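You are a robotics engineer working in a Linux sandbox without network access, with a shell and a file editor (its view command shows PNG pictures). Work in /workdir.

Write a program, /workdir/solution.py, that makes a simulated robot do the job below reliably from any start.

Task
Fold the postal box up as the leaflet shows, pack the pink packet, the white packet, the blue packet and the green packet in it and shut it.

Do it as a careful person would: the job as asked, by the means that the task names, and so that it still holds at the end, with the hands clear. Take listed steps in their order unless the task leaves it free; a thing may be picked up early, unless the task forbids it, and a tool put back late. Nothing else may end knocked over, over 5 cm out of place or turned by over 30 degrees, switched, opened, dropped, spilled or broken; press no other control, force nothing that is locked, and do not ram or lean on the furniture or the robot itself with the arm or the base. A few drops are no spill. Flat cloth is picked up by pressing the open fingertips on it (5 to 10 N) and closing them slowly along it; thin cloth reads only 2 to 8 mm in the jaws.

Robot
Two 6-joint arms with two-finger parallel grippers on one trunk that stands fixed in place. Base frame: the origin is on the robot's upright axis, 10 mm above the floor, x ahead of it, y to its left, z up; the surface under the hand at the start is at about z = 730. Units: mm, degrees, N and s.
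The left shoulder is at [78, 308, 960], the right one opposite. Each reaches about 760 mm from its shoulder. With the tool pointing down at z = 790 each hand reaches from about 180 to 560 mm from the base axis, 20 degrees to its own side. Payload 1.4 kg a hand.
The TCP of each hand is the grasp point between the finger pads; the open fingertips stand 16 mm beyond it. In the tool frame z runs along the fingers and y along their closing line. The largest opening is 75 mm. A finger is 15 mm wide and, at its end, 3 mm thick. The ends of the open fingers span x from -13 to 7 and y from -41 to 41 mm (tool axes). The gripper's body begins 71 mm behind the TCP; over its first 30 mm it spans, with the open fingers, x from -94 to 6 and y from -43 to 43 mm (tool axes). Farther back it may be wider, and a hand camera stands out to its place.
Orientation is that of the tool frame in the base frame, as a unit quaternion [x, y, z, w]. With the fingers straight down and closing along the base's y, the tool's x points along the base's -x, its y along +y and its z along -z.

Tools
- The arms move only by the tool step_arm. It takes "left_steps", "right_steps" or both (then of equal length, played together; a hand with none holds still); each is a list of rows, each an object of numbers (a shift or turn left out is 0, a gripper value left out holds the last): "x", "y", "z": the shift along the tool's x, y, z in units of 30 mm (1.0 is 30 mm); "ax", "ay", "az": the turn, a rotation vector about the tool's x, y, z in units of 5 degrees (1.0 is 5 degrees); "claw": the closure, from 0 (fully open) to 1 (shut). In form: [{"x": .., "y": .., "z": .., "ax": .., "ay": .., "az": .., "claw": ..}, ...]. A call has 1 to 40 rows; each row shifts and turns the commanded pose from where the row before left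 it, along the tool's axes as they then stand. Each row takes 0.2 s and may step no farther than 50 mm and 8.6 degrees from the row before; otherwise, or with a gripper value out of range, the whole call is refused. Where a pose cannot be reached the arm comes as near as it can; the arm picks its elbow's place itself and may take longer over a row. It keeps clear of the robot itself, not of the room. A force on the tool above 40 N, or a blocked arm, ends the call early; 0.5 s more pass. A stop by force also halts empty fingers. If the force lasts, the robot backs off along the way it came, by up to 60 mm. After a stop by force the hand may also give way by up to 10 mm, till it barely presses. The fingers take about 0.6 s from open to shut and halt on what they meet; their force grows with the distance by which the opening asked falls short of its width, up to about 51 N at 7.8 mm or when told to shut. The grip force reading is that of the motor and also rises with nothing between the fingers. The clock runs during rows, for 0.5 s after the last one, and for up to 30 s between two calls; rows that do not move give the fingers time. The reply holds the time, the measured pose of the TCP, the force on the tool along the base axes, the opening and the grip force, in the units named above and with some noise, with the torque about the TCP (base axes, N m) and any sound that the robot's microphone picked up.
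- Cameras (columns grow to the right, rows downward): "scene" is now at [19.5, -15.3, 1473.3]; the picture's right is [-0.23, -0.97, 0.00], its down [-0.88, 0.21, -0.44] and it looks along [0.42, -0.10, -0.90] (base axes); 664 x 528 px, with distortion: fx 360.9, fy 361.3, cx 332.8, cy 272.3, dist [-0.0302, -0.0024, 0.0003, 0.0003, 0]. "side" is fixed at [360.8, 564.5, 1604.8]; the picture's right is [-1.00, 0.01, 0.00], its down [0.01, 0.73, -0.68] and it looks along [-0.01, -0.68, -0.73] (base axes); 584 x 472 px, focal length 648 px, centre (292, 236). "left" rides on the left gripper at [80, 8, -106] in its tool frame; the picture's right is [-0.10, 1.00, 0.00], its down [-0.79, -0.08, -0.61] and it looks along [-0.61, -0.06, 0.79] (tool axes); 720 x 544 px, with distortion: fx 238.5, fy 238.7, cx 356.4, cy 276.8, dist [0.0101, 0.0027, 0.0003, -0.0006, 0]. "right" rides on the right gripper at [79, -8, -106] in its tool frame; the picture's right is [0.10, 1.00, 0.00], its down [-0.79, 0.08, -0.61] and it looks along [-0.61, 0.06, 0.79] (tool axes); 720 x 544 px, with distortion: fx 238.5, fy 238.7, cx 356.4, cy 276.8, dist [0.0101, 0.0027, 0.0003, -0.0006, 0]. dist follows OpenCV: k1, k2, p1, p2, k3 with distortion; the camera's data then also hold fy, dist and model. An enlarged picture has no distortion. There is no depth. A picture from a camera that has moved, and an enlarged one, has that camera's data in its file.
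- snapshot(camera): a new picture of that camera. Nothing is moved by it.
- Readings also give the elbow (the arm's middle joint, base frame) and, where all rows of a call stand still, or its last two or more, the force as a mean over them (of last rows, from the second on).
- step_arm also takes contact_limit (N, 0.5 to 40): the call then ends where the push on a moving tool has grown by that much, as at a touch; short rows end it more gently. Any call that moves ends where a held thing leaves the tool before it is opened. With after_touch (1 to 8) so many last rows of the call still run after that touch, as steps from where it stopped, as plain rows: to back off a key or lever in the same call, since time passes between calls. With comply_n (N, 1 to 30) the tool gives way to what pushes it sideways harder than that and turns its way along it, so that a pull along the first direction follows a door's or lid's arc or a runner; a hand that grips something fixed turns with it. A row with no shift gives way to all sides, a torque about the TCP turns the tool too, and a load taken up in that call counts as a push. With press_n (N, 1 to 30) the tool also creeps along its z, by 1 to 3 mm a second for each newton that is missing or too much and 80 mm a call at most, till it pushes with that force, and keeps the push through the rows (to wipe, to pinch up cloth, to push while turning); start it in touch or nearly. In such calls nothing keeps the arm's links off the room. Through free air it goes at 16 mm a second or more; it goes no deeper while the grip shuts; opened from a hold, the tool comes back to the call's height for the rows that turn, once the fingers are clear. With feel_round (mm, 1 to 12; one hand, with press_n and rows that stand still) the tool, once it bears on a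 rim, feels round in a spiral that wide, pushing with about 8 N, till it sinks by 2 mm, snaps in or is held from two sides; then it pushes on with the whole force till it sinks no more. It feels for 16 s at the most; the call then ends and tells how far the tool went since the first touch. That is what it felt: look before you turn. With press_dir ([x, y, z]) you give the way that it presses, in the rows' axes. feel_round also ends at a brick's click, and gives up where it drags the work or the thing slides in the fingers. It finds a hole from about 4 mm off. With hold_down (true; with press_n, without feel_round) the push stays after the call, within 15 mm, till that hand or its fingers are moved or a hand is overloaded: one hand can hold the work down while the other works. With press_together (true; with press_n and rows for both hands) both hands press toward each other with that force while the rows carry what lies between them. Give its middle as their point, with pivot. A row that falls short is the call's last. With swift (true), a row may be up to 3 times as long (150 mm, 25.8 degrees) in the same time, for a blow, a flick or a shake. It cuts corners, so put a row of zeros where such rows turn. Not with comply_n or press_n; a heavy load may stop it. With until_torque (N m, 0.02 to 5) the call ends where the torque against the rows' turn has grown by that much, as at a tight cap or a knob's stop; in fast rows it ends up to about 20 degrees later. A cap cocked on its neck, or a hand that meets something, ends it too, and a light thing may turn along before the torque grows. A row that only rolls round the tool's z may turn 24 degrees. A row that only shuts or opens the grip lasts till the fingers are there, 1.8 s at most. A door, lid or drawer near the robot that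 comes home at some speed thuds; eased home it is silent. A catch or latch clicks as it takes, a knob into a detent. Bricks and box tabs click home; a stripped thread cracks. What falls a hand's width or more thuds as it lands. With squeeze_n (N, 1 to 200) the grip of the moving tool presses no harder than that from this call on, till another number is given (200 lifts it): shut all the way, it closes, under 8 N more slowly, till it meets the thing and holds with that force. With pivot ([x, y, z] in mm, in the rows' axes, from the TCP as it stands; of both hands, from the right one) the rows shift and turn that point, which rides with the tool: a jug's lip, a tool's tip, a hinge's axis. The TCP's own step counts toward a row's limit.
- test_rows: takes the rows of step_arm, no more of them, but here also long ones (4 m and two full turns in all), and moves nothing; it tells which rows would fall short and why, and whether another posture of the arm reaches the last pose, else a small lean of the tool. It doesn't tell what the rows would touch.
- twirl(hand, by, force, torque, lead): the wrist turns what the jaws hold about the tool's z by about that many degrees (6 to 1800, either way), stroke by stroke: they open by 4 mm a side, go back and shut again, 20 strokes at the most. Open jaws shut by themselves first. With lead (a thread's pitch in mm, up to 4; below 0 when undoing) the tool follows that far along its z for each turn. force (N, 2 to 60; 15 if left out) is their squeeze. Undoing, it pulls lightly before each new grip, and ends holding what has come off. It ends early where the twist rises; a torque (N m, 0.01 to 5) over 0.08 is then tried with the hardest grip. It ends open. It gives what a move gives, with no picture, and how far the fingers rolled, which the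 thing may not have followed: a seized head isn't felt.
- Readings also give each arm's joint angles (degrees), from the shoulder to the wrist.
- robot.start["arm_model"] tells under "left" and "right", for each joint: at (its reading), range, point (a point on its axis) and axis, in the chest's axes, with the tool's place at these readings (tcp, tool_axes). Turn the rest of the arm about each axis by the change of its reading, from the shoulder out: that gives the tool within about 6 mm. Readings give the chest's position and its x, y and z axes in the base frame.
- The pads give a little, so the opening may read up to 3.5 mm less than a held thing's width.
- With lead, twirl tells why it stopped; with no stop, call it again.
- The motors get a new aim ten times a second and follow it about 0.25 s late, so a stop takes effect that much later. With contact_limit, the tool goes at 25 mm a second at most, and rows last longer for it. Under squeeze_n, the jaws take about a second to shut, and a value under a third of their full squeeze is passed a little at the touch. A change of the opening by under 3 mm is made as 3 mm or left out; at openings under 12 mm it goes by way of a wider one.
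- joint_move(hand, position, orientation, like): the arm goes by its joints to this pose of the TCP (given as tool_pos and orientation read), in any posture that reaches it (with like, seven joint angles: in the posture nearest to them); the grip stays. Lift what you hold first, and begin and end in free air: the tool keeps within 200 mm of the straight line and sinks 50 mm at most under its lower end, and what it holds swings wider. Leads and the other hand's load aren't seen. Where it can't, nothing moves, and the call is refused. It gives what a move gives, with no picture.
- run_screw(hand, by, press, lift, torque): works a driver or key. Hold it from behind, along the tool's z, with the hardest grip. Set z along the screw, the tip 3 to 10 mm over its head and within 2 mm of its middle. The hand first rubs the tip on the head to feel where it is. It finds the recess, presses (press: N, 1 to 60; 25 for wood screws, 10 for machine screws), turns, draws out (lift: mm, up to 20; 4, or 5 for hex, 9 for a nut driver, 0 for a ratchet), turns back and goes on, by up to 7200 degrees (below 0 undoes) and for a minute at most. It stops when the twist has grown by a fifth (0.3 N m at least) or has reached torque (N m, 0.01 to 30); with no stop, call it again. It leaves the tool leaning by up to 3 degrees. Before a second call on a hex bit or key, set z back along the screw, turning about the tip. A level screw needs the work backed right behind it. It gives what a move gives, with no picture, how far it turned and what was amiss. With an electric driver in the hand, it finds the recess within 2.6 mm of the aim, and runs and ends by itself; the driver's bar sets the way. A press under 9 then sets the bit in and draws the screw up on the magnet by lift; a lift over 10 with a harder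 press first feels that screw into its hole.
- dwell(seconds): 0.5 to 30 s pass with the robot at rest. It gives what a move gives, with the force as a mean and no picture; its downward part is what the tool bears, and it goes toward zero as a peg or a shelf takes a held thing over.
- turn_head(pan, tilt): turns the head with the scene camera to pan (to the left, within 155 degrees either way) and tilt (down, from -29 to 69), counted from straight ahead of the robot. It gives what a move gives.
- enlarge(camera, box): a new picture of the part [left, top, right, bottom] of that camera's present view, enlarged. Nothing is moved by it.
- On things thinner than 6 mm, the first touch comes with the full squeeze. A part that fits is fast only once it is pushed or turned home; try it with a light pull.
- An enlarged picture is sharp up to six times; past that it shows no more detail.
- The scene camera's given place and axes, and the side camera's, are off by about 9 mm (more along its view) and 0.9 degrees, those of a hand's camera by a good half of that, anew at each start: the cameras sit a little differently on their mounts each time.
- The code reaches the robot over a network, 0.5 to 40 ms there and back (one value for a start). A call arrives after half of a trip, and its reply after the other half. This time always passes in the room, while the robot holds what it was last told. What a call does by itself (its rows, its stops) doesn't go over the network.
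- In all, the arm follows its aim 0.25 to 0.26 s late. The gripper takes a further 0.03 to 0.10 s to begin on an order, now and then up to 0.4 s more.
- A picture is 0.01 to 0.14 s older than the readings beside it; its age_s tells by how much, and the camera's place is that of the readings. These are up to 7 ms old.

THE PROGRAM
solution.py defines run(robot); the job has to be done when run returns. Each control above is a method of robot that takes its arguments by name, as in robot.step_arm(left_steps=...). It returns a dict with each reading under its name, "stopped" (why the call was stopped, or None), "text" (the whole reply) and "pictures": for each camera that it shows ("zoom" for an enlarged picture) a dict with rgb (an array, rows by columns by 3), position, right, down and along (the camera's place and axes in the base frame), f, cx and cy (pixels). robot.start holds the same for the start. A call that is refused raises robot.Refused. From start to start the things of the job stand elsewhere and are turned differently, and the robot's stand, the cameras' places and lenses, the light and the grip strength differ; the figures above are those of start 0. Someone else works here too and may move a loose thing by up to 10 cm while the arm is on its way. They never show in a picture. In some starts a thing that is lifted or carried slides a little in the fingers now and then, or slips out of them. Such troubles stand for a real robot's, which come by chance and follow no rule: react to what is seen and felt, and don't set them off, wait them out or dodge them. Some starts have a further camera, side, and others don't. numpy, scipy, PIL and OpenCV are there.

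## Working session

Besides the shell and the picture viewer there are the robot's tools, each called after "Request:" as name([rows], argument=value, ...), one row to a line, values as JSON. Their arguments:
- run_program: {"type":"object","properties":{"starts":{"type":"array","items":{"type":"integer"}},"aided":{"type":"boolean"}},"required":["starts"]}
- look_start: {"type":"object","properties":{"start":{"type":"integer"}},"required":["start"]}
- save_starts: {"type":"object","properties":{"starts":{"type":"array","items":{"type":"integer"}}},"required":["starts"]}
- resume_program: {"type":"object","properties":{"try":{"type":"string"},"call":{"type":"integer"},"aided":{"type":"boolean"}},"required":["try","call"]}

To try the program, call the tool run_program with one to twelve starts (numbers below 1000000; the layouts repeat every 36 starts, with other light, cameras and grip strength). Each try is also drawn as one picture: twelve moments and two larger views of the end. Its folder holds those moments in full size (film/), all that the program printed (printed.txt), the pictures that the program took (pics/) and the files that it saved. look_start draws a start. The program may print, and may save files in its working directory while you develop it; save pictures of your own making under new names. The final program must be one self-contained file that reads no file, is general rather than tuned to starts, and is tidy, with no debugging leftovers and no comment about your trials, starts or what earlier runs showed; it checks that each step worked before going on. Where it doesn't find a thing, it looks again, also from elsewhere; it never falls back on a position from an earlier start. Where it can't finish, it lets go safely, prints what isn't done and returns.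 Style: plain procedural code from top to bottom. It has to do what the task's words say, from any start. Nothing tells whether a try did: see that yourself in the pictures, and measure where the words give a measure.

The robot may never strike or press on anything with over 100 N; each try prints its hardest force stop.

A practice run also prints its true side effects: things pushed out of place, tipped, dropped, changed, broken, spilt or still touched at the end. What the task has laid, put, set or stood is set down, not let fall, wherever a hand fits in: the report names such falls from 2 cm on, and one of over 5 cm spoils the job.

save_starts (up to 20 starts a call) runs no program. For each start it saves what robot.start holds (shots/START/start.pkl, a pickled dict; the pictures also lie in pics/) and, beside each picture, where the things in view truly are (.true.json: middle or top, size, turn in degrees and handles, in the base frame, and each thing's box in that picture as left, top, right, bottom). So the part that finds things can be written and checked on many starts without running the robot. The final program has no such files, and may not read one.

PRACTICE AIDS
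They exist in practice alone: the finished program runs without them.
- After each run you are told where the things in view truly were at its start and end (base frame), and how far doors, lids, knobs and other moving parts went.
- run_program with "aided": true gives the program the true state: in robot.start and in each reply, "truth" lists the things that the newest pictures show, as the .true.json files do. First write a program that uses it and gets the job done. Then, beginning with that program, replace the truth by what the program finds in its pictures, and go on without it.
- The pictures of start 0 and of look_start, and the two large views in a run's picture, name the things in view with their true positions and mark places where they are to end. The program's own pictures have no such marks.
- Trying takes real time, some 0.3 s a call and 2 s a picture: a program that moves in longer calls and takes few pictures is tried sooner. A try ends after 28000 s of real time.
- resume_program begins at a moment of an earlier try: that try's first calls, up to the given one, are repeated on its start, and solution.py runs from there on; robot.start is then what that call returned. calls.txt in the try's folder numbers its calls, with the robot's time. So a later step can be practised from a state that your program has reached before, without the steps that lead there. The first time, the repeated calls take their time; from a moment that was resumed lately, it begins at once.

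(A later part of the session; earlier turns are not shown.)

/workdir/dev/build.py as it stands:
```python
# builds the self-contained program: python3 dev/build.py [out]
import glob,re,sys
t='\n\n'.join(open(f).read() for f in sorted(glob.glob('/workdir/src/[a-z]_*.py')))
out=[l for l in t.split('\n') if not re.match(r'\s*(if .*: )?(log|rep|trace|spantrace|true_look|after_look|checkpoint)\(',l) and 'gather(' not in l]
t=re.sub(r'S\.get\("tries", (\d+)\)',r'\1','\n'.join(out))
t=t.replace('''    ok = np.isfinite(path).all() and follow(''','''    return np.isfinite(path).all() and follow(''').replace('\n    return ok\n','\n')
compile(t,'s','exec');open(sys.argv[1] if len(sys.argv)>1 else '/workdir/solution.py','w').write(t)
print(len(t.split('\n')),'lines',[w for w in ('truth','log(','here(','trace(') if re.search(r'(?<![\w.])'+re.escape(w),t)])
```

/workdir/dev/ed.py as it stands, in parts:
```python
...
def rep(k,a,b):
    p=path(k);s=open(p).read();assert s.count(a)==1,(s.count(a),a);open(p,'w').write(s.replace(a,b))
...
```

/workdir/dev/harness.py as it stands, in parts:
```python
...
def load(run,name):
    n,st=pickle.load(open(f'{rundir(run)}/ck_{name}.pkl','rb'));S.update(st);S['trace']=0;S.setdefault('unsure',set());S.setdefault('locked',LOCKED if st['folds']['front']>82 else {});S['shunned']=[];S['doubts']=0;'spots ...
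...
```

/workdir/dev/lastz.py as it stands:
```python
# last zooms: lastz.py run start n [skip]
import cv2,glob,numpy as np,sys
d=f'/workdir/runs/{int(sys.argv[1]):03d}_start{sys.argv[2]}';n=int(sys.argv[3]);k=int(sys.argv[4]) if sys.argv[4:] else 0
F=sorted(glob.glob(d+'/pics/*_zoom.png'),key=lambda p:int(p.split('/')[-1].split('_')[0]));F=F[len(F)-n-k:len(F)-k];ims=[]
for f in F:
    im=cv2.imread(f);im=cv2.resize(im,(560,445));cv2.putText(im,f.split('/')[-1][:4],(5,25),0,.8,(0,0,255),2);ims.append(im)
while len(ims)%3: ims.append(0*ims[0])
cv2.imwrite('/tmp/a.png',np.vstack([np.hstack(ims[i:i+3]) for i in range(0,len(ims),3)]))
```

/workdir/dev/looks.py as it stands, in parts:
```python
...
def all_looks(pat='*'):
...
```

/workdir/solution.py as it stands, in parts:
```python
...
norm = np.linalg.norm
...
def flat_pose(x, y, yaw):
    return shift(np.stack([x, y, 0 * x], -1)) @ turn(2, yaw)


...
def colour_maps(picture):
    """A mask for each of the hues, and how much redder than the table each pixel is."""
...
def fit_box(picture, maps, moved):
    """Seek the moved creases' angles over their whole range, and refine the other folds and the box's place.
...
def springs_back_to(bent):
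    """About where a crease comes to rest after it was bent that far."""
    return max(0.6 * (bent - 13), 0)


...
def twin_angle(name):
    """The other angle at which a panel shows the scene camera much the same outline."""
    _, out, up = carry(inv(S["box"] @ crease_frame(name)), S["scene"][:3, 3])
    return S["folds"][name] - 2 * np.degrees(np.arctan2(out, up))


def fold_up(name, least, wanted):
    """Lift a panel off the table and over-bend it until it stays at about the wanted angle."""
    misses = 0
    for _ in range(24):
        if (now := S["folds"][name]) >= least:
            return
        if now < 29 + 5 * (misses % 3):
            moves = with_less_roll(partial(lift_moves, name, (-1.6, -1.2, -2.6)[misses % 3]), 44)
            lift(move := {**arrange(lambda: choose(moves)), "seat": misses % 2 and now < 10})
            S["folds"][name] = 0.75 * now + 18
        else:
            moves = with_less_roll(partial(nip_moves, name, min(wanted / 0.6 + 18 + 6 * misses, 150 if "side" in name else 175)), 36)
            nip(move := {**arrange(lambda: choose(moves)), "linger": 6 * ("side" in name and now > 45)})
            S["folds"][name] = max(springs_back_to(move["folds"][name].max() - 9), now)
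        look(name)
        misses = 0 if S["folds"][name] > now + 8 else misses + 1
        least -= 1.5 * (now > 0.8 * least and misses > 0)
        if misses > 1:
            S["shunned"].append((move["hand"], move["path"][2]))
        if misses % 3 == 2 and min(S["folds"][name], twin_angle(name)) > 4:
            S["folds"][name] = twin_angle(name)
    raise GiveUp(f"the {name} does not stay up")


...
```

```bash
cd /workdir && python3 dev/lastz.py 152 438 9 32 && cp /tmp/a.png /tmp/b438.png; ls runs/152_start438/pics | grep zoom | sort -n | tr '\n' ' ' | cut -c1-2500; cat runs/152_start438/pics/1026_zoom.json; cat dev/looks.py
```

```text
007_zoom.json 007_zoom.png 099_zoom.json 099_zoom.png 121_zoom.json 121_zoom.png 142_zoom.json 142_zoom.png 163_zoom.json 163_zoom.png 185_zoom.json 185_zoom.png 209_zoom.json 209_zoom.png 220_zoom.json 220_zoom.png 238_zoom.json 238_zoom.png 258_zoom.json 258_zoom.png 277_zoom.json 277_zoom.png 299_zoom.json 299_zoom.png 321_zoom.json 321_zoom.png 345_zoom.json 345_zoom.png 372_zoom.json 372_zoom.png 397_zoom.json 397_zoom.png 421_zoom.json 421_zoom.png 446_zoom.json 446_zoom.png 472_zoom.json 472_zoom.png 491_zoom.json 491_zoom.png 501_zoom.json 501_zoom.png 527_zoom.json 527_zoom.png 537_zoom.json 537_zoom.png 563_zoom.json 563_zoom.png 619_zoom.json 619_zoom.png 638_zoom.json 638_zoom.png 656_zoom.json 656_zoom.png 677_zoom.json 677_zoom.png 687_zoom.json 687_zoom.png 705_zoom.json 705_zoom.png 724_zoom.json 724_zoom.png 744_zoom.json 744_zoom.png 765_zoom.json 765_zoom.png 781_zoom.json 781_zoom.png 802_zoom.json 802_zoom.png 822_zoom.json 822_zoom.png 842_zoom.json 842_zoom.png 863_zoom.json 863_zoom.png 883_zoom.json 883_zoom.png 904_zoom.json 904_zoom.png 924_zoom.json 924_zoom.png 944_zoom.json 944_zoom.png 965_zoom.json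 965_zoom.png 985_zoom.json 985_zoom.png 1005_zoom.json 1005_zoom.png 1026_zoom.json 1026_zoom.png 1052_zoom.json 1052_zoom.png 1077_zoom.json 1077_zoom.png 1101_zoom.json 1101_zoom.png 1125_zoom.json 1125_zoom.png 1126_zoom.json 1126_zoom.png 1139_zoom.json 1139_zoom.png 1141_zoom.json 1141_zoom.png 1155_zoom.json 1155_zoom.png 1157_zoom.json 1157_zoom.png 1170_zoom.json 1170_zoom.png 1172_zoom.json 1172_zoom.png 1186_zoom.json 1186_zoom.png 1188_zoom.json 1188_zoom.png 1190_zoom.json 1190_zoom.png 1192_zoom.json 1192_zoom.png 1252_zoom.json 1252_zoom.png 1311_zoom.json 1311_zoom.png 1371_zoom.json 1371_zoom.png 1429_zoom.json 1429_zoom.png 1493_zoom.json 1493_zoom.png 1499_zoom.json 1499_zoom.png 1505_zoom.json 1505_zoom.png 
{"position": [24.3, -0.1, 1475.9], "right": [-0.0009, -1.0, 0.0], "down": [-0.8834, 0.0008, -0.4687], "along": [0.4687, -0.0005, -0.8834], "f": 856.1, "cx": 266.9, "cy": 292.8, "age_s": 0.05}import glob,pickle
def all_looks(pat='*'):
    out=[]
    for p in sorted(glob.glob(f'/workdir/runs/{pat}/looks.pkl')):
        with open(p,'rb') as f:
            while True:
                try: d=pickle.load(f)
                except Exception: break
                d['run']=p.split('/')[-2];out.append(d)
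    return out
```

View /tmp/b438.png

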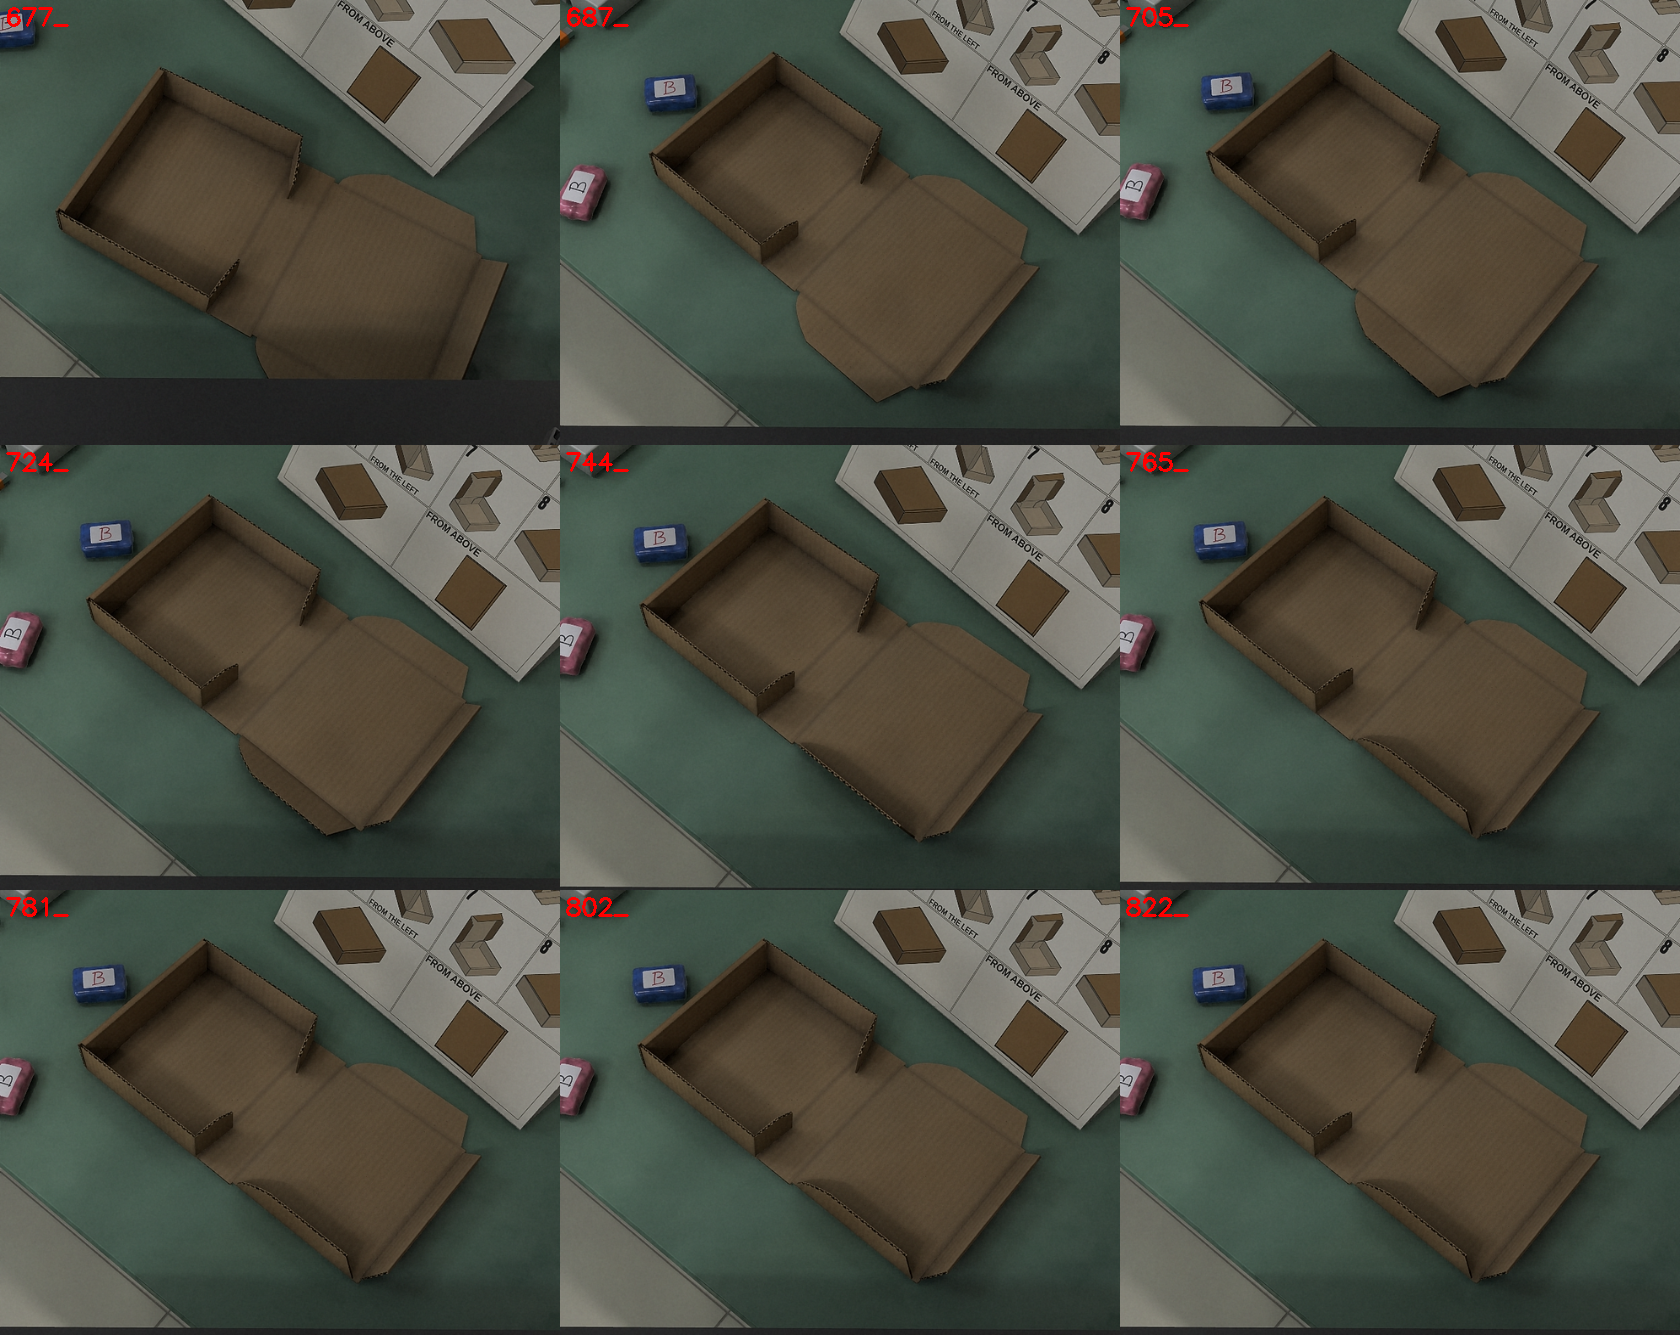

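```bash
cd /workdir && python3 - <<'E'
import json,numpy as np,cv2
d='runs/152_start438/pics/781_zoom'
c=json.load(open(d+'.json'));im=cv2.imread(d+'.png');s=im.shape[1]/560
def g(u,v,z=732):
    r=np.array(c['along'])+np.array(c['right'])*(u*s-c['cx'])/c['f']+np.array(c['down'])*(v*s-c['cy'])/c['f']
    p=np.array(c['position']);return p+r*(z-p[2])/r[2]
a,b=g(347,176),g(462,261)
t=(b-a)/np.linalg.norm(b-a);out=np.array([-t[1],t[0],0]);v=np.array(c['position'])-a
print(im.shape,a,b,'twin of flat:',2*np.degrees(np.arctan2(abs(v@out),v[2])))
print('threshold after 11, 12 misses:',86-1.5*11,86-1.5*12)
E
cd dev && python3 - <<'E'
from looks import *
L=all_looks('1[0-4]*')
print(len(L), L[0].keys() if L else '')
for k,v in L[5].items(): print(k, str(v)[:300])
E
cd ..; grep -n "fold_up(" solution.py; grep -n "^def lift_moves" -A22 solution.py;grep -n "^def lift(" -A25 solution.py; cat dev/ed.py
```

```text
(524, 664, 3) [ 519.05097292 -157.39081159  732.        ] [ 402.15696618 -279.80774518  732.        ] twin of flat: 64.16971091178577
threshold after 11, 12 misses: 69.5 68.0
2144 dict_keys(['n', 'picture', 'more', 'moved', 'scene', 'box', 'folds', 'packets', 'true', 'truebox', 'run'])
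n 117
picture {'position': array([2.4300e+01, 1.0000e-01, 1.4759e+03]), 'right': array([ 0.0011, -1.    ,  0.    ]), 'down': array([-0.8834, -0.001 , -0.4686]), 'along': array([ 4.686e-01,  5.000e-04, -8.834e-01]), 'f': 805.3, 'cx': 0.2, 'cy': 291.4, 'age_s': 0.039, 'rgb': array([[[ 65,  82,  74],
        [ 60,  
more []
moved ('left side',)
scene [[ 1.10886954e-03 -8.83560224e-01  4.68316240e-01  2.43000000e+01]
 [-9.99999383e-01 -1.01100590e-03  4.60339058e-04  1.00000000e-01]
 [ 6.67331992e-05 -4.68316462e-01 -8.83560800e-01  7.26614225e+02]
 [ 0.00000000e+00  0.00000000e+00  0.00000000e+00  1.00000000e+00]]
box [[-2.17585745e-01 -9.76041210e-01  0.00000000e+00  4.48098623e+02]
 [ 9.76041210e-01 -2.17585745e-01  0.00000000e+00 -2.66183601e+02]
 [ 0.00000000e+00  0.00000000e+00  1.00000000e+00  0.00000000e+00]
 [ 0.00000000e+00  0.00000000e+00  0.00000000e+00  1.00000000e+00]]
folds {'front': 0.0, 'top': np.float64(0.0), 'inner': np.float64(0.0), 'back': 0.0, 'lid': 0.0, 'flap': 0.0, 'right side': 0.0, 'right front ear': 0.0, 'right back ear': 0.0, 'right wing': 0.0, 'left side': np.float64(18.47227633795483), 'left front ear': 0.0, 'left back ear': 0.0, 'left wing': 0.0}
packets {'pink': array([[ 9.89134056e-01,  1.47016391e-01,  0.00000000e+00,
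         2.90625977e+02],
       [-1.47016391e-01,  9.89134056e-01,  0.00000000e+00,
         1.78104092e+02],
       [ 0.00000000e+00,  0.00000000e+00,  1.00000000e+00,
         0.00000000e+00],
       [ 0.00000000e+00,  0.00000000
true {'right front ear': -0.0, 'right side': 0.0, 'front': 0.1, 'top': -0.0, 'inner': -0.0, 'right back ear': 0.0, 'back': 0.0, 'left front ear': 0.0, 'left side': 11.5, 'right wing': 0.0, 'lid': -0.0, 'left back ear': 0.0, 'flap': 0.0, 'left wing': 0.0}
truebox [[-2.18953987e-01 -9.75735185e-01 -3.56295275e-17  4.45625615e+02]
 [ 9.75735185e-01 -2.18953987e-01 -9.24110274e-18 -2.66375407e+02]
 [ 2.31576061e-18  3.65774678e-17  1.00000000e+00  3.62596360e-17]
 [ 0.00000000e+00  0.00000000e+00  0.00000000e+00  1.00000000e+00]]
run 109_start159
2132:def fold_up(name, least, wanted):
2188:        fold_up(name, 81, 85)
2204:            fold_up("inner", 12 - 2 * front - top, 18)
2233:    fold_up("flap", 55, 63)
2235:        fold_up(name, 86, 95)
1270:def lift_moves(name, dip=-2.0, roll=44):
1271-    """Close the jaws on the edge of a panel that lies low, the outer finger dipping to it, and roll the hand inward."""
1272-    start, length = S["folds"][name], panel_length(name)
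1273-    across = length * np.cos(np.radians(start))
1274-    inside = 61 - across if start > 10 else 4 if name == "inner" else 12
1275-    span = inside + across
1276-    rows = [(dip, 75, start), (dip, span, start), (roll / 2, span - 5, start + 0.8 * roll), (roll, across, start + 12 + roll),
1277-            (0, span + 8, start + 20)]
1278-    return span_moves(name, inside, rows, 26 if start < 12 else 20)
1279-
1280-
1281-def nip_moves(name, end, most_roll=36):
1282-    """Nip a standing panel down toward the card that it hangs on."""
1283-    start, length = S["folds"][name], panel_length(name)
1284-    inside, out = min(length + 9, 72 - length * np.cos(np.radians(start))), 0.62 * length
1285-    angles = np.linspace(start, min(end, np.interp(inside - length, (-12, 0, 6), (120, 150, 180))), 10)
1286-    edge, tip = ((r - 1.5j) * np.exp(1j * np.radians(angles)) + inside - 1.5j for r in (length, out))
1287-    rolls = np.radians(np.clip(np.degrees(np.angle(tip)), -2, np.clip(0.8 * (angles - 55), -2, most_roll)))
1288-    widths = np.maximum((tip * np.exp(-1j * rolls)).real, (edge * np.exp(-1j * rolls)).real)
1289-    rows = list(zip(np.degrees(rolls), widths, angles))
1290-    rest = max(start, 0.6 * (angles[-1] - 13))
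1291-    return span_moves(name, inside, [(rows[0][0], 75, start)] + rows + [(0.7 * most_roll, 40, rest + 30), (15, 72, rest)], 17)
1292-
1333:def lift(move):
1334-    """Only a light grip keeps the edge on the fingertip. The jaws are not told to shut,
1335-    or the inner finger would slide on across the crease."""
1336-    hand, dip, span, across = move["hand"], move["rolls"][0], move["widths"][4], move["widths"][6]
1337-    park(*SIDE)
1338-    if land(move):
1339-        span_to(move, (dip, span, 1, 0.75), 5, jaws=(75, span - 5), squeeze_n=6 if move["seat"] else 14)
1340-        if move["seat"]:
1341-            span_to(move, (-3, S["width"][hand], 1, -0.8), jaws=across)
1342-        span_to(move, (dip, S["width"][hand], 2.5, 0.7), jaws=across, squeeze_n=14)
1343-        for roll in (1, 6, *np.linspace(15, move["rolls"].max(), 4)):
1344-            stage = roll, S["width"][hand], 2.5, min(1 + roll / 60, 1.2)
1345-            if S["width"][hand] < across - 7 or not span_to(move, stage, 4, jaws=across - min(roll / 2.5, 9)):
1346-                break
1347-    leave_span(move)
1348-
1349-
1350-def nip(move):
1351-    hand = move["hand"]
1352-    park(*SIDE)
1353-    if land(move):
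1354-        for roll, width in zip(move["rolls"][4:-3], move["widths"][4:-3]):
1355-            if not span_to(move, (roll, width, 3, np.interp(width, (25, 40), (0, 0.8))), jaws=(S["width"][hand], width - 1), squeeze_n=20):
1356-                break
1357-        if move["linger"]:
1358-            take_readings(S["robot"].dwell(seconds=move["linger"]))
# tiny edit helper: from ed import *; rep('h', old, new)
import glob
def path(k): return glob.glob(f'/workdir/src/{k}_*.py')[0] if len(k)==1 else k
def rep(k,a,b):
    p=path(k);s=open(p).read();assert s.count(a)==1,(s.count(a),a);open(p,'w').write(s.replace(a,b))
def put(k,name,text):
    "replace top-level def name (or append)"
    import re
    p=path(k);s=open(p).read();m=re.search(r'^def '+name+r'\(.*?(?=^\S|\Z)',s,re.S|re.M) if name else None
    text=text.strip('\n')
    if m: s=s[:m.start()]+(text+'\n\n\n' if text else '')+s[m.end():]
    else: assert not name,name;s=s.rstrip('\n')+'\n\n\n'+text
    open(p,'w').write(s.rstrip('\n')+'\n')
```

```bash
cd /workdir/dev && python3 - <<'E'
from looks import *
import numpy as np
L=all_looks('1[0-5]*')
G={}
for a,b in zip(L,L[1:]):
    if a['run']!=b['run'] or len(b['moved'])!=1 or not b.get('true') or not a.get('true'): continue
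    n=b['moved'][0]
    if not any(k in n for k in('side','wing','flap','inner')): continue
    now=(b['folds'][n]-18)/.75
    if -0.01<=now<39 and abs(now-a['true'][n])<12: G.setdefault(n.split()[-1],[]).append((now,b['true'][n]))
for k,v in G.items():
    v=np.array(v);g=v[:,1]-v[:,0];print(k,len(v),'gain pct',np.percentile(g,[0,5,50,95,100]).round(),'max after',v[:,1].max())
E
grep -l "fit_box" t*.py; grep -n "^def colour_maps" -A22 ../solution.py; grep -n 'S\["palette"\]\|S\["colours"\]' ../solution.py; sed -n 2183,2229p ../solution.py
```

```text
side 209 gain pct [-2.  2. 11. 15. 18.] max after 48.2
inner 50 gain pct [ 0.  1. 14. 16. 17.] max after 26.7
flap 90 gain pct [-0.  0. 15. 18. 25.] max after 52.3
wing 269 gain pct [-3.  0. 11. 20. 30.] max after 58.1
t_folds.py
331:def colour_maps(picture):
332-    """A mask for each of the hues, and how much redder than the table each pixel is."""
333-    rgb = cv2.GaussianBlur(picture["rgb"].astype(np.float32), (0, 0), 0.8) + 2
334-    logs = np.log(np.dstack([rgb[..., :2] / rgb[..., 1:], rgb[..., 1]]))
335-    green = (logs[..., 1] - logs[..., 0] > 0.25) & (logs[..., 0] < -0.1) & (logs[..., 2] > 3)
336-    table = np.median(logs[green], 0) if green.mean() > 0.02 else np.float32([-0.25, 0.14, 4.4])
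337-    red, yellow, light = np.moveaxis(logs - table, -1, 0)
338-    maps = {name: np.float32((np.hypot(red - a, yellow - b) < spread) & (light > least))
339-            for name, (a, b, spread, least) in HUES.items()}
340-    return {**maps, "redness": rgb[..., 0] - np.exp(table[0]) * rgb[..., 1], "light": light}
341-
342-
343-def free_edges(poses):
344-    """Numbers of the edge frames that a camera at the origin sees against what lies beyond the box."""
345-    frames = poses[EDGE_PANEL] @ EDGES
346-    across = unit(np.cross(frames[:, :3, 0], frames[:, :3, 3]))
347-    across *= np.sign((across * frames[:, :3, 1]).sum(1))[:, None]
348-    return np.flatnonzero(np.all([np.isinf(panel_hits(poses, frames[:, :3, 3] + d * across)).all(0) for d in (2.5, 5, 8)], 0))
349-
350-
351-def trace_rim(picture, maps, poses, edges, reach):
352-    """Where card meets table near those edges. Gives their panels, their points in the flat blank, the pixels
353-    found and the outward normals there."""

def fold_sides():
    """The side that is easier to reach comes first; the box can then be towed by it."""
    ratings = {name: (choose(with_less_roll(partial(lift_moves, name, -1.6), 44)) or {"score": -99})["score"] for name in ("right side", "left side")}
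    for name in sorted(ratings, key=ratings.get, reverse=True):
        fold_up(name, 81, 85)


def fold_front():
    """Each round does what the three creases call for next, until both tabs were heard to click and the wall stands.
    Where rolling the wall over is not enough, the other hand presses on its top as well."""
    holds, rails = floor_holds(grid((-55, -25), (-40, 0, 40)), 18), rail_holds((-55, 55, -85, 85), (0, -18, -33))
    depths, rolled = cycle((0.5, -0.5, 2)), False
    for _ in range(12):
        front, top, inner = (S["folds"][name] for name in ("front", "top", "inner"))
        creased = top + inner >= 55
        if front < 60:
            square_sides()
            for name in ("left front ear", "right front ear"):
                fold_ear(name, -8)
        if front < 30 and not creased:
            fold_up("inner", 12 - 2 * front - top, 18)
            moves = raise_moves()
            push(arrange(lambda: choose(moves, holds), 10))
            S["folds"].update(RAISED)
        elif not creased:
            moves = crease_moves(next(depths))
            if lead_panel(arrange(lambda: choose(moves, holds), 12)):
                S["folds"].update(CREASED)
        else:
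            moves = roll_moves() if front < 78 else front_moves([(68, z, 0, 40, 0, 0, 90, 90, 90) for z in (85, 14)])
            roll_front(rolled and try_arrange(lambda: with_rail(moves, holds, rails), 10) or arrange(lambda: choose(moves, holds), 15))
            S["folds"].update(SPRUNG)
            rolled = True
        look("front", "inner", others=[LOCKED if creased else CREASED])
        if S["folds"]["top"] + S["folds"]["inner"] < 55 or front < 30 and not creased:
            S["folds"].update({name: min(S["folds"][name], RAISED[name]) for name in ("top", "inner")})
        if S["folds"]["front"] > 82 and S["clicks"] < 2:
            take_hold(hold := choose(rail_holds((0, -30, 30), [0])))
            leave_hold(hold)
            look("front", "inner", others=[SPRUNG])
        if S["folds"]["front"] > 82 and S["clicks"] >= 2:
            break
    if S["folds"]["front"] < 82:
        raise GiveUp("the front wall's tabs do not lock")
    S["locked"] = LOCKED
```

```bash
cd /workdir/dev && cat t_folds.py | head -30; cat > t_438.py <<'E'
import json,numpy as np,cv2,sys,importlib.util
sp=importlib.util.spec_from_file_location('sol','/workdir/solution.py');m=importlib.util.module_from_spec(sp);sp.loader.exec_module(m)
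from looks import all_looks
S=m.S
ref=all_looks('109_start159')[0]
def pic(n):
    d=f'/workdir/runs/152_start438/pics/{n}_zoom';c=json.load(open(d+'.json'))
    c={k:np.array(v) if isinstance(v,list) else v for k,v in c.items()};c['rgb']=cv2.imread(d+'.png')[...,::-1].copy();return c
p=pic(781)
for dz in (0,):
    T=np.eye(4);T[:3,:3]=np.c_[p['right'],p['down'],p['along']];T[:3,3]=p['position']-(0,0,float(sys.argv[1]))
    S['scene']=T;S['packets']={};S['locked']=m.LOCKED
    F={k:0. for k in ref['folds']};F.update(m.LOCKED);F.update({'flap':58,'right wing':90,'left side':90,'right side':90,'left front ear':90,'right front ear':90,'left back ear':84,'right back ear':84})
    S['folds']=dict(F)
    s=664/560
    def g(u,v):
        r=T[:3,:3]@[(u*s-p['cx'])/p['f'],(v*s-p['cy'])/p['f'],1];return T[:3,3]-r*T[2,3]/r[2]
    c,l=g(200,175),g(350,280);yaw=np.degrees(np.arctan2(*(l-c)[1::-1]))-90
    S['box']=m.flat_pose(c[0],c[1],yaw)
    maps=m.colour_maps(p)
    for _ in range(2): sc,S['box'],S['folds']=m.fit_box(p,maps,())
    base=dict(S['folds'])
    for guess in (0,18,90):
        S['folds']={**base,'left wing':guess}
        sc,box,f=m.fit_box(p,maps,('left wing',));S['folds']=f
        print(sys.argv[1],'guess',guess,'score',round(sc,1),'reads',round(f['left wing'],1),'twin',round(m.twin_angle('left wing'),1))
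E
for z in 730 740 750; do timeout 100 python3 t_438.py $z & done; wait
```

```text
exec(open('/workdir/dev/harness.py').read())
sys.path.insert(0,'/workdir/dev')
from looks import all_looks
L=sum([all_looks(p) for p in sys.argv[1].split(',')],[])
errs={};t0=time.time()
for i,d in enumerate(L):
    S.update(scene=d['scene'],box=d['box'],folds=dict(d['folds']));p=d['picture'];maps=colour_maps(p)
    moved=[m for m in d['moved'] if m!='top']
    S['packets']={};fits=[]
    for o in [{}]+([LOCKED,SPRUNG] if 'front' in moved and d['folds']['inner']>30 else []):
        S['folds']={**d['folds'],**o};fits.append(fit_box(p,maps,moved))
    _,S['box'],S['folds']=max(fits,key=lambda f:f[0])
    for k,v in zip('xyw',flat_numbers(inv(d['truebox'])@S['box'])): errs.setdefault(k,[]).append(v)
    tr=dict(d['true']);f=dict(S['folds'])
    for x in (tr,f): x['inner']=x.get('inner',0)+x.pop('top',0)
    for k in tr:
        if tr[k]>1 or f[k]>1 or k in moved: errs.setdefault(short(k)+'*'*(k in moved),[]).append(f[k]-tr[k])
    bad=[k for k in tr if abs(f[k]-tr[k])>4 and not ("front ear" in k and tr["front"]>85)]
    if bad: print(i,d['run'],d['n'],' '.join(f"{short(k)}{'*'*(k in moved)} {d['folds'][k]:.0f}>{f[k]:.0f}/{tr[k]:.0f}" for k in bad))
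print({k:f'{np.mean(v):.1f}±{np.std(v):.1f}' for k,v in errs.items()},(time.time()-t0)/len(L))
750 guess 0 score 3994.4 reads 121.7 twin -60.1
750 guess 18 score 3999.7 reads 121.6 twin -59.9
750 guess 90 score 4004.1 reads 121.9 twin -60.2
730 guess 0 score 3970.3 reads 120.1 twin -58.7
730 guess 18 score 3969.2 reads 120.0 twin -58.6
730 guess 90 score 3951.5 reads 121.0 twin -59.6
740 guess 0 score 3961.9 reads 120.6 twin -59.4
740 guess 18 score 3968.5 reads 121.8 twin -60.6
740 guess 90 score 3969.8 reads 121.0 twin -59.8
```

```bash
cd /workdir/dev && sed -i 's/np.arctan2(\*(l-c)\[1::-1\]))-90/np.arctan2(*(c-l)[1::-1]))/' t_438.py && for z in 725 735 745 752; do timeout 100 python3 t_438.py $z & done; wait
```

```text
735 guess 0 score 14737.9 reads 4.2 twin 60.7
735 guess 18 score 14761.2 reads 3.3 twin 61.6
735 guess 90 score 14747.8 reads 3.8 twin 61.1
745 guess 0 score 14622.0 reads 0 twin 64.9
745 guess 18 score 14614.9 reads 0.2 twin 64.7
745 guess 90 score 14608.6 reads 72.3 twin -7.3
725 guess 0 score 14356.2 reads 12.1 twin 52.4
725 guess 18 score 14359.5 reads 13.8 twin 50.7
725 guess 90 score 14340.9 reads 12.7 twin 51.8
752 guess 0 score 14318.5 reads 77.6 twin -12.5
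752 guess 18 score 14321.0 reads 76.2 twin -11.1
752 guess 90 score 14329.6 reads 76.0 twin -10.9
```

```bash
cd /workdir/dev && cat > e_.py <<'E'
from ed import *
rep('k','''    """Lift a panel off the table and over-bend it until it stays at about the wanted angle."""
    misses = 0
''','''    """Lift a panel off the table and over-bend it until it stays at about the wanted angle.
    One that seems to have risen farther than a lift can take it stands at its twin angle."""
    misses = most = 0
''')
rep('k','''            S["folds"][name] = 0.75 * now + 18
''','''            S["folds"][name], most = 0.75 * now + 18, max(most, now + 42)
''')
rep('k','''            S["folds"][name] = max(springs_back_to(move["folds"][name].max() - 9), now)
        look(name)
''','''            S["folds"][name], most = max(springs_back_to(move["folds"][name].max() - 9), now), 180
        look(name)
        if S["folds"][name] > most > twin_angle(name) > -25:
            S["folds"][name] = S["seen"][name] = max(twin_angle(name), 0)
''')
E
python3 e_.py && cd .. && python3 dev/build.py && diff dev/final_152.py solution.py; cp solution.py dev/final_153.py; cp -r src dev/src_153
cat > dev/t_mock.py <<'E'
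import sys,importlib.util,numpy as np
for f in ('152','153'):
    sp=importlib.util.spec_from_file_location('sol',f'/workdir/dev/final_{f}.py');m=importlib.util.module_from_spec(sp);sp.loader.exec_module(m)
    S=m.S;n='left wing';S.update(folds={n:0.},seen={n:0.},shunned=[]);W={'true':0.,'lifts':0};log=[]
    m.with_less_roll=lambda *a:0;m.arrange=lambda *a:{'hand':'left','path':[0,0,0],'folds':{n:np.array([175.])}}
    def lift(mv): W['lifts']+=1;W['true']+=13*(W['lifts']>1);log.append('L')
    def nip(mv):
        if W['true']>S['folds'][n]-15: W['true']=min(W['true']+35,90)
        log.append('N')
    def look(name): t=W['true'];S['folds'][n]=S['seen'][n]=max(t,72-t)
    m.lift,m.nip,m.look,m.twin_angle=lift,nip,look,lambda name:65-S['folds'][n]
    m.fold_up(n,86,95);print(f,''.join(log),'true',W['true'])
E
python3 dev/t_mock.py
for r in 144 145 152; do for d in runs/${r}_start*; do stat -c '%y' $d/solution.py $d/film.png | cut -c12-16 | tr '\n' ' '; wc -l < $d/calls.txt; done | tr '\n' ';'; echo; done
```

```text
2359 lines []
2133,2134c2133,2135
<     """Lift a panel off the table and over-bend it until it stays at about the wanted angle."""
<     misses = 0
---
>     """Lift a panel off the table and over-bend it until it stays at about the wanted angle.
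>     One that seems to have risen farther than a lift can take it stands at its twin angle."""
>     misses = most = 0
2141c2142
<             S["folds"][name] = 0.75 * now + 18
---
>             S["folds"][name], most = 0.75 * now + 18, max(most, now + 42)
2145c2146
<             S["folds"][name] = max(springs_back_to(move["folds"][name].max() - 9), now)
---
>             S["folds"][name], most = max(springs_back_to(move["folds"][name].max() - 9), now), 180
2146a2148,2149
>         if S["folds"][name] > most > twin_angle(name) > -25:
>             S["folds"][name] = S["seen"][name] = max(twin_angle(name), 0)
152 LNNNNNNNNNN true 0.0
153 LLNNNLNNLNN true 90
05:54 00:00 1017;05:54 00:00 1172;05:54 00:00 1231;05:54 00:00 1147;05:54 00:00 1209;05:54 00:00 1155;05:54 00:00 1145;05:54 00:00 1167;05:54 00:00 1274;05:54 00:00 1419;05:54 00:00 1171;05:54 00:00 1362;
06:49 00:00 1209;06:50 00:00 1142;06:50 00:00 1125;06:49 00:00 1189;06:50 00:00 1245;06:50 00:00 1044;06:50 00:00 1242;06:49 00:00 1079;06:49 00:00 1996;06:50 00:00 1088;06:50 00:00 1361;06:50 00:00 1006;
09:34 00:00 1350;09:34 00:00 1165;09:34 00:00 1106;09:34 00:00 1277;09:34 00:00 1266;09:34 00:00 1096;09:34 00:00 1445;09:34 00:00 1152;09:34 00:00 1255;09:34 00:00 1179;09:34 00:00 1030;09:34 00:00 1134;
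```

```bash
cd /workdir && printf 'def run(robot):\n    pass\n' > solution.py
```

```text
(no output)
```

Request:
resume_program(try="152_start438", call=1, aided=true)

```text
start 438: the program ran to its end; ended at 4 s after 0 calls; force stops 0; side effects: none; picture: runs/153_start438/film.png
truly, at the start (base frame, mm): postal box middle [334.0, -33.0, 739.0], turned 138.0 degrees; packet middle [469.0, 264.0, 750.0], turned -15.0 degrees; postal box inside top [332.0, -34.0, 740.0], turned 138.0 degrees; packet middle [389.0, 200.0, 747.0], turned -23.0 degrees; packet middle [624.0, 167.0, 748.0], turned -82.0 degrees; packet middle [547.0, 107.0, 751.0], turned -123.0 degrees; postal box back wall middle [256.0, -118.0, 739.0], turned to -0.0 degrees (shut 90.0, open 0.0); postal box right side middle [237.0, 55.0, 739.0], turned to 0.0 degrees (shut 90.0, open 0.0); postal box right back ear middle [160.0, -30.0, 739.0], turned to 0.0 degrees (shut 90.0, open 0.0); postal box right front ear middle [316.0, 142.0, 739.0], turned to -0.0 degrees (shut 90.0, open 0.0); postal box front wall middle [412.0, 53.0, 739.0], turned to -0.0 degrees (shut 90.0, open 0.0); postal box left side middle [430.0, -121.0, 739.0], turned to 0.0 degrees (shut 90.0, open 0.0); postal box lid middle [181.0, -200.0, 739.0], turned to 0.0 degrees (shut 90.0, open 0.0); postal box left back ear middle [352.0, -206.0, 739.0], turned to 0.0 degrees (shut 90.0, open 0.0); postal box right lid wing middle [90.0, -121.0, 739.0], turned to 0.0 degrees (shut 90.0, open 0.0); postal box wall top middle [430.0, 73.0, 739.0], turned to -0.0 degrees (shut 90.0, open 0.0)
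truly, at the end (base frame, mm): postal box middle [334.0, -33.0, 739.0], turned 138.0 degrees; packet middle [469.0, 264.0, 750.0], turned -15.0 degrees; postal box inside top [332.0, -34.0, 740.0], turned 138.0 degrees; packet middle [389.0, 200.0, 747.0], turned -23.0 degrees; packet middle [624.0, 167.0, 748.0], turned -82.0 degrees; packet middle [547.0, 107.0, 751.0], turned -123.0 degrees; postal box back wall middle [256.0, -118.0, 739.0], turned to -0.0 degrees (shut 90.0, open 0.0); postal box right side middle [237.0, 55.0, 739.0], turned to 0.0 degrees (shut 90.0, open 0.0); postal box right back ear middle [160.0, -30.0, 739.0], turned to 0.0 degrees (shut 90.0, open 0.0); postal box front wall middle [412.0, 53.0, 739.0], turned to -0.0 degrees (shut 90.0, open 0.0); postal box right front ear middle [316.0, 142.0, 739.0], turned to -0.0 degrees (shut 90.0, open 0.0); postal box left side middle [430.0, -121.0, 739.0], turned to 0.0 degrees (shut 90.0, open 0.0); postal box lid middle [181.0, -200.0, 739.0], turned to 0.0 degrees (shut 90.0, open 0.0); postal box left back ear middle [352.0, -206.0, 739.0], turned to 0.0 degrees (shut 90.0, open 0.0); postal box right lid wing middle [90.0, -121.0, 739.0], turned to 0.0 degrees (shut 90.0, open 0.0); postal box wall top middle [430.0, 73.0, 739.0], turned to -0.0 degrees (shut 90.0, open 0.0)
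truly, parts that move: postal box back wall turns from 90 (shut) to 0 (open) degrees: -0 at the start, -0 to -0 on the way, -0 at the end; postal box right side turns from 90 (shut) to 0 (open) degrees: 0 at the start, 0 to 0 on the way, 0 at the end; postal box right back ear turns from 90 (shut) to 0 (open) degrees: 0 at the start, 0 to 0 on the way, 0 at the end; postal box right front ear turns from 90 (shut) to 0 (open) degrees: -0 at the start, -0 to -0 on the way, -0 at the end; postal box front wall turns from 90 (shut) to 0 (open) degrees: -0 at the start, -0 to -0 on the way, -0 at the end; postal box left side turns from 90 (shut) to 0 (open) degrees: 0 at the start, 0 to 0 on the way, 0 at the end; postal box lid turns from 90 (shut) to 0 (open) degrees: 0 at the start, 0 to 0 on the way, 0 at the end; postal box left back ear turns from 90 (shut) to 0 (open) degrees: 0 at the start, 0 to 0 on the way, 0 at the end
```

```bash
cd /workdir && cp dev/final_153.py solution.py && wc -l solution.py && python3 -c "import solution" && rm -rf __pycache__
```

```text
2358 solution.py
```

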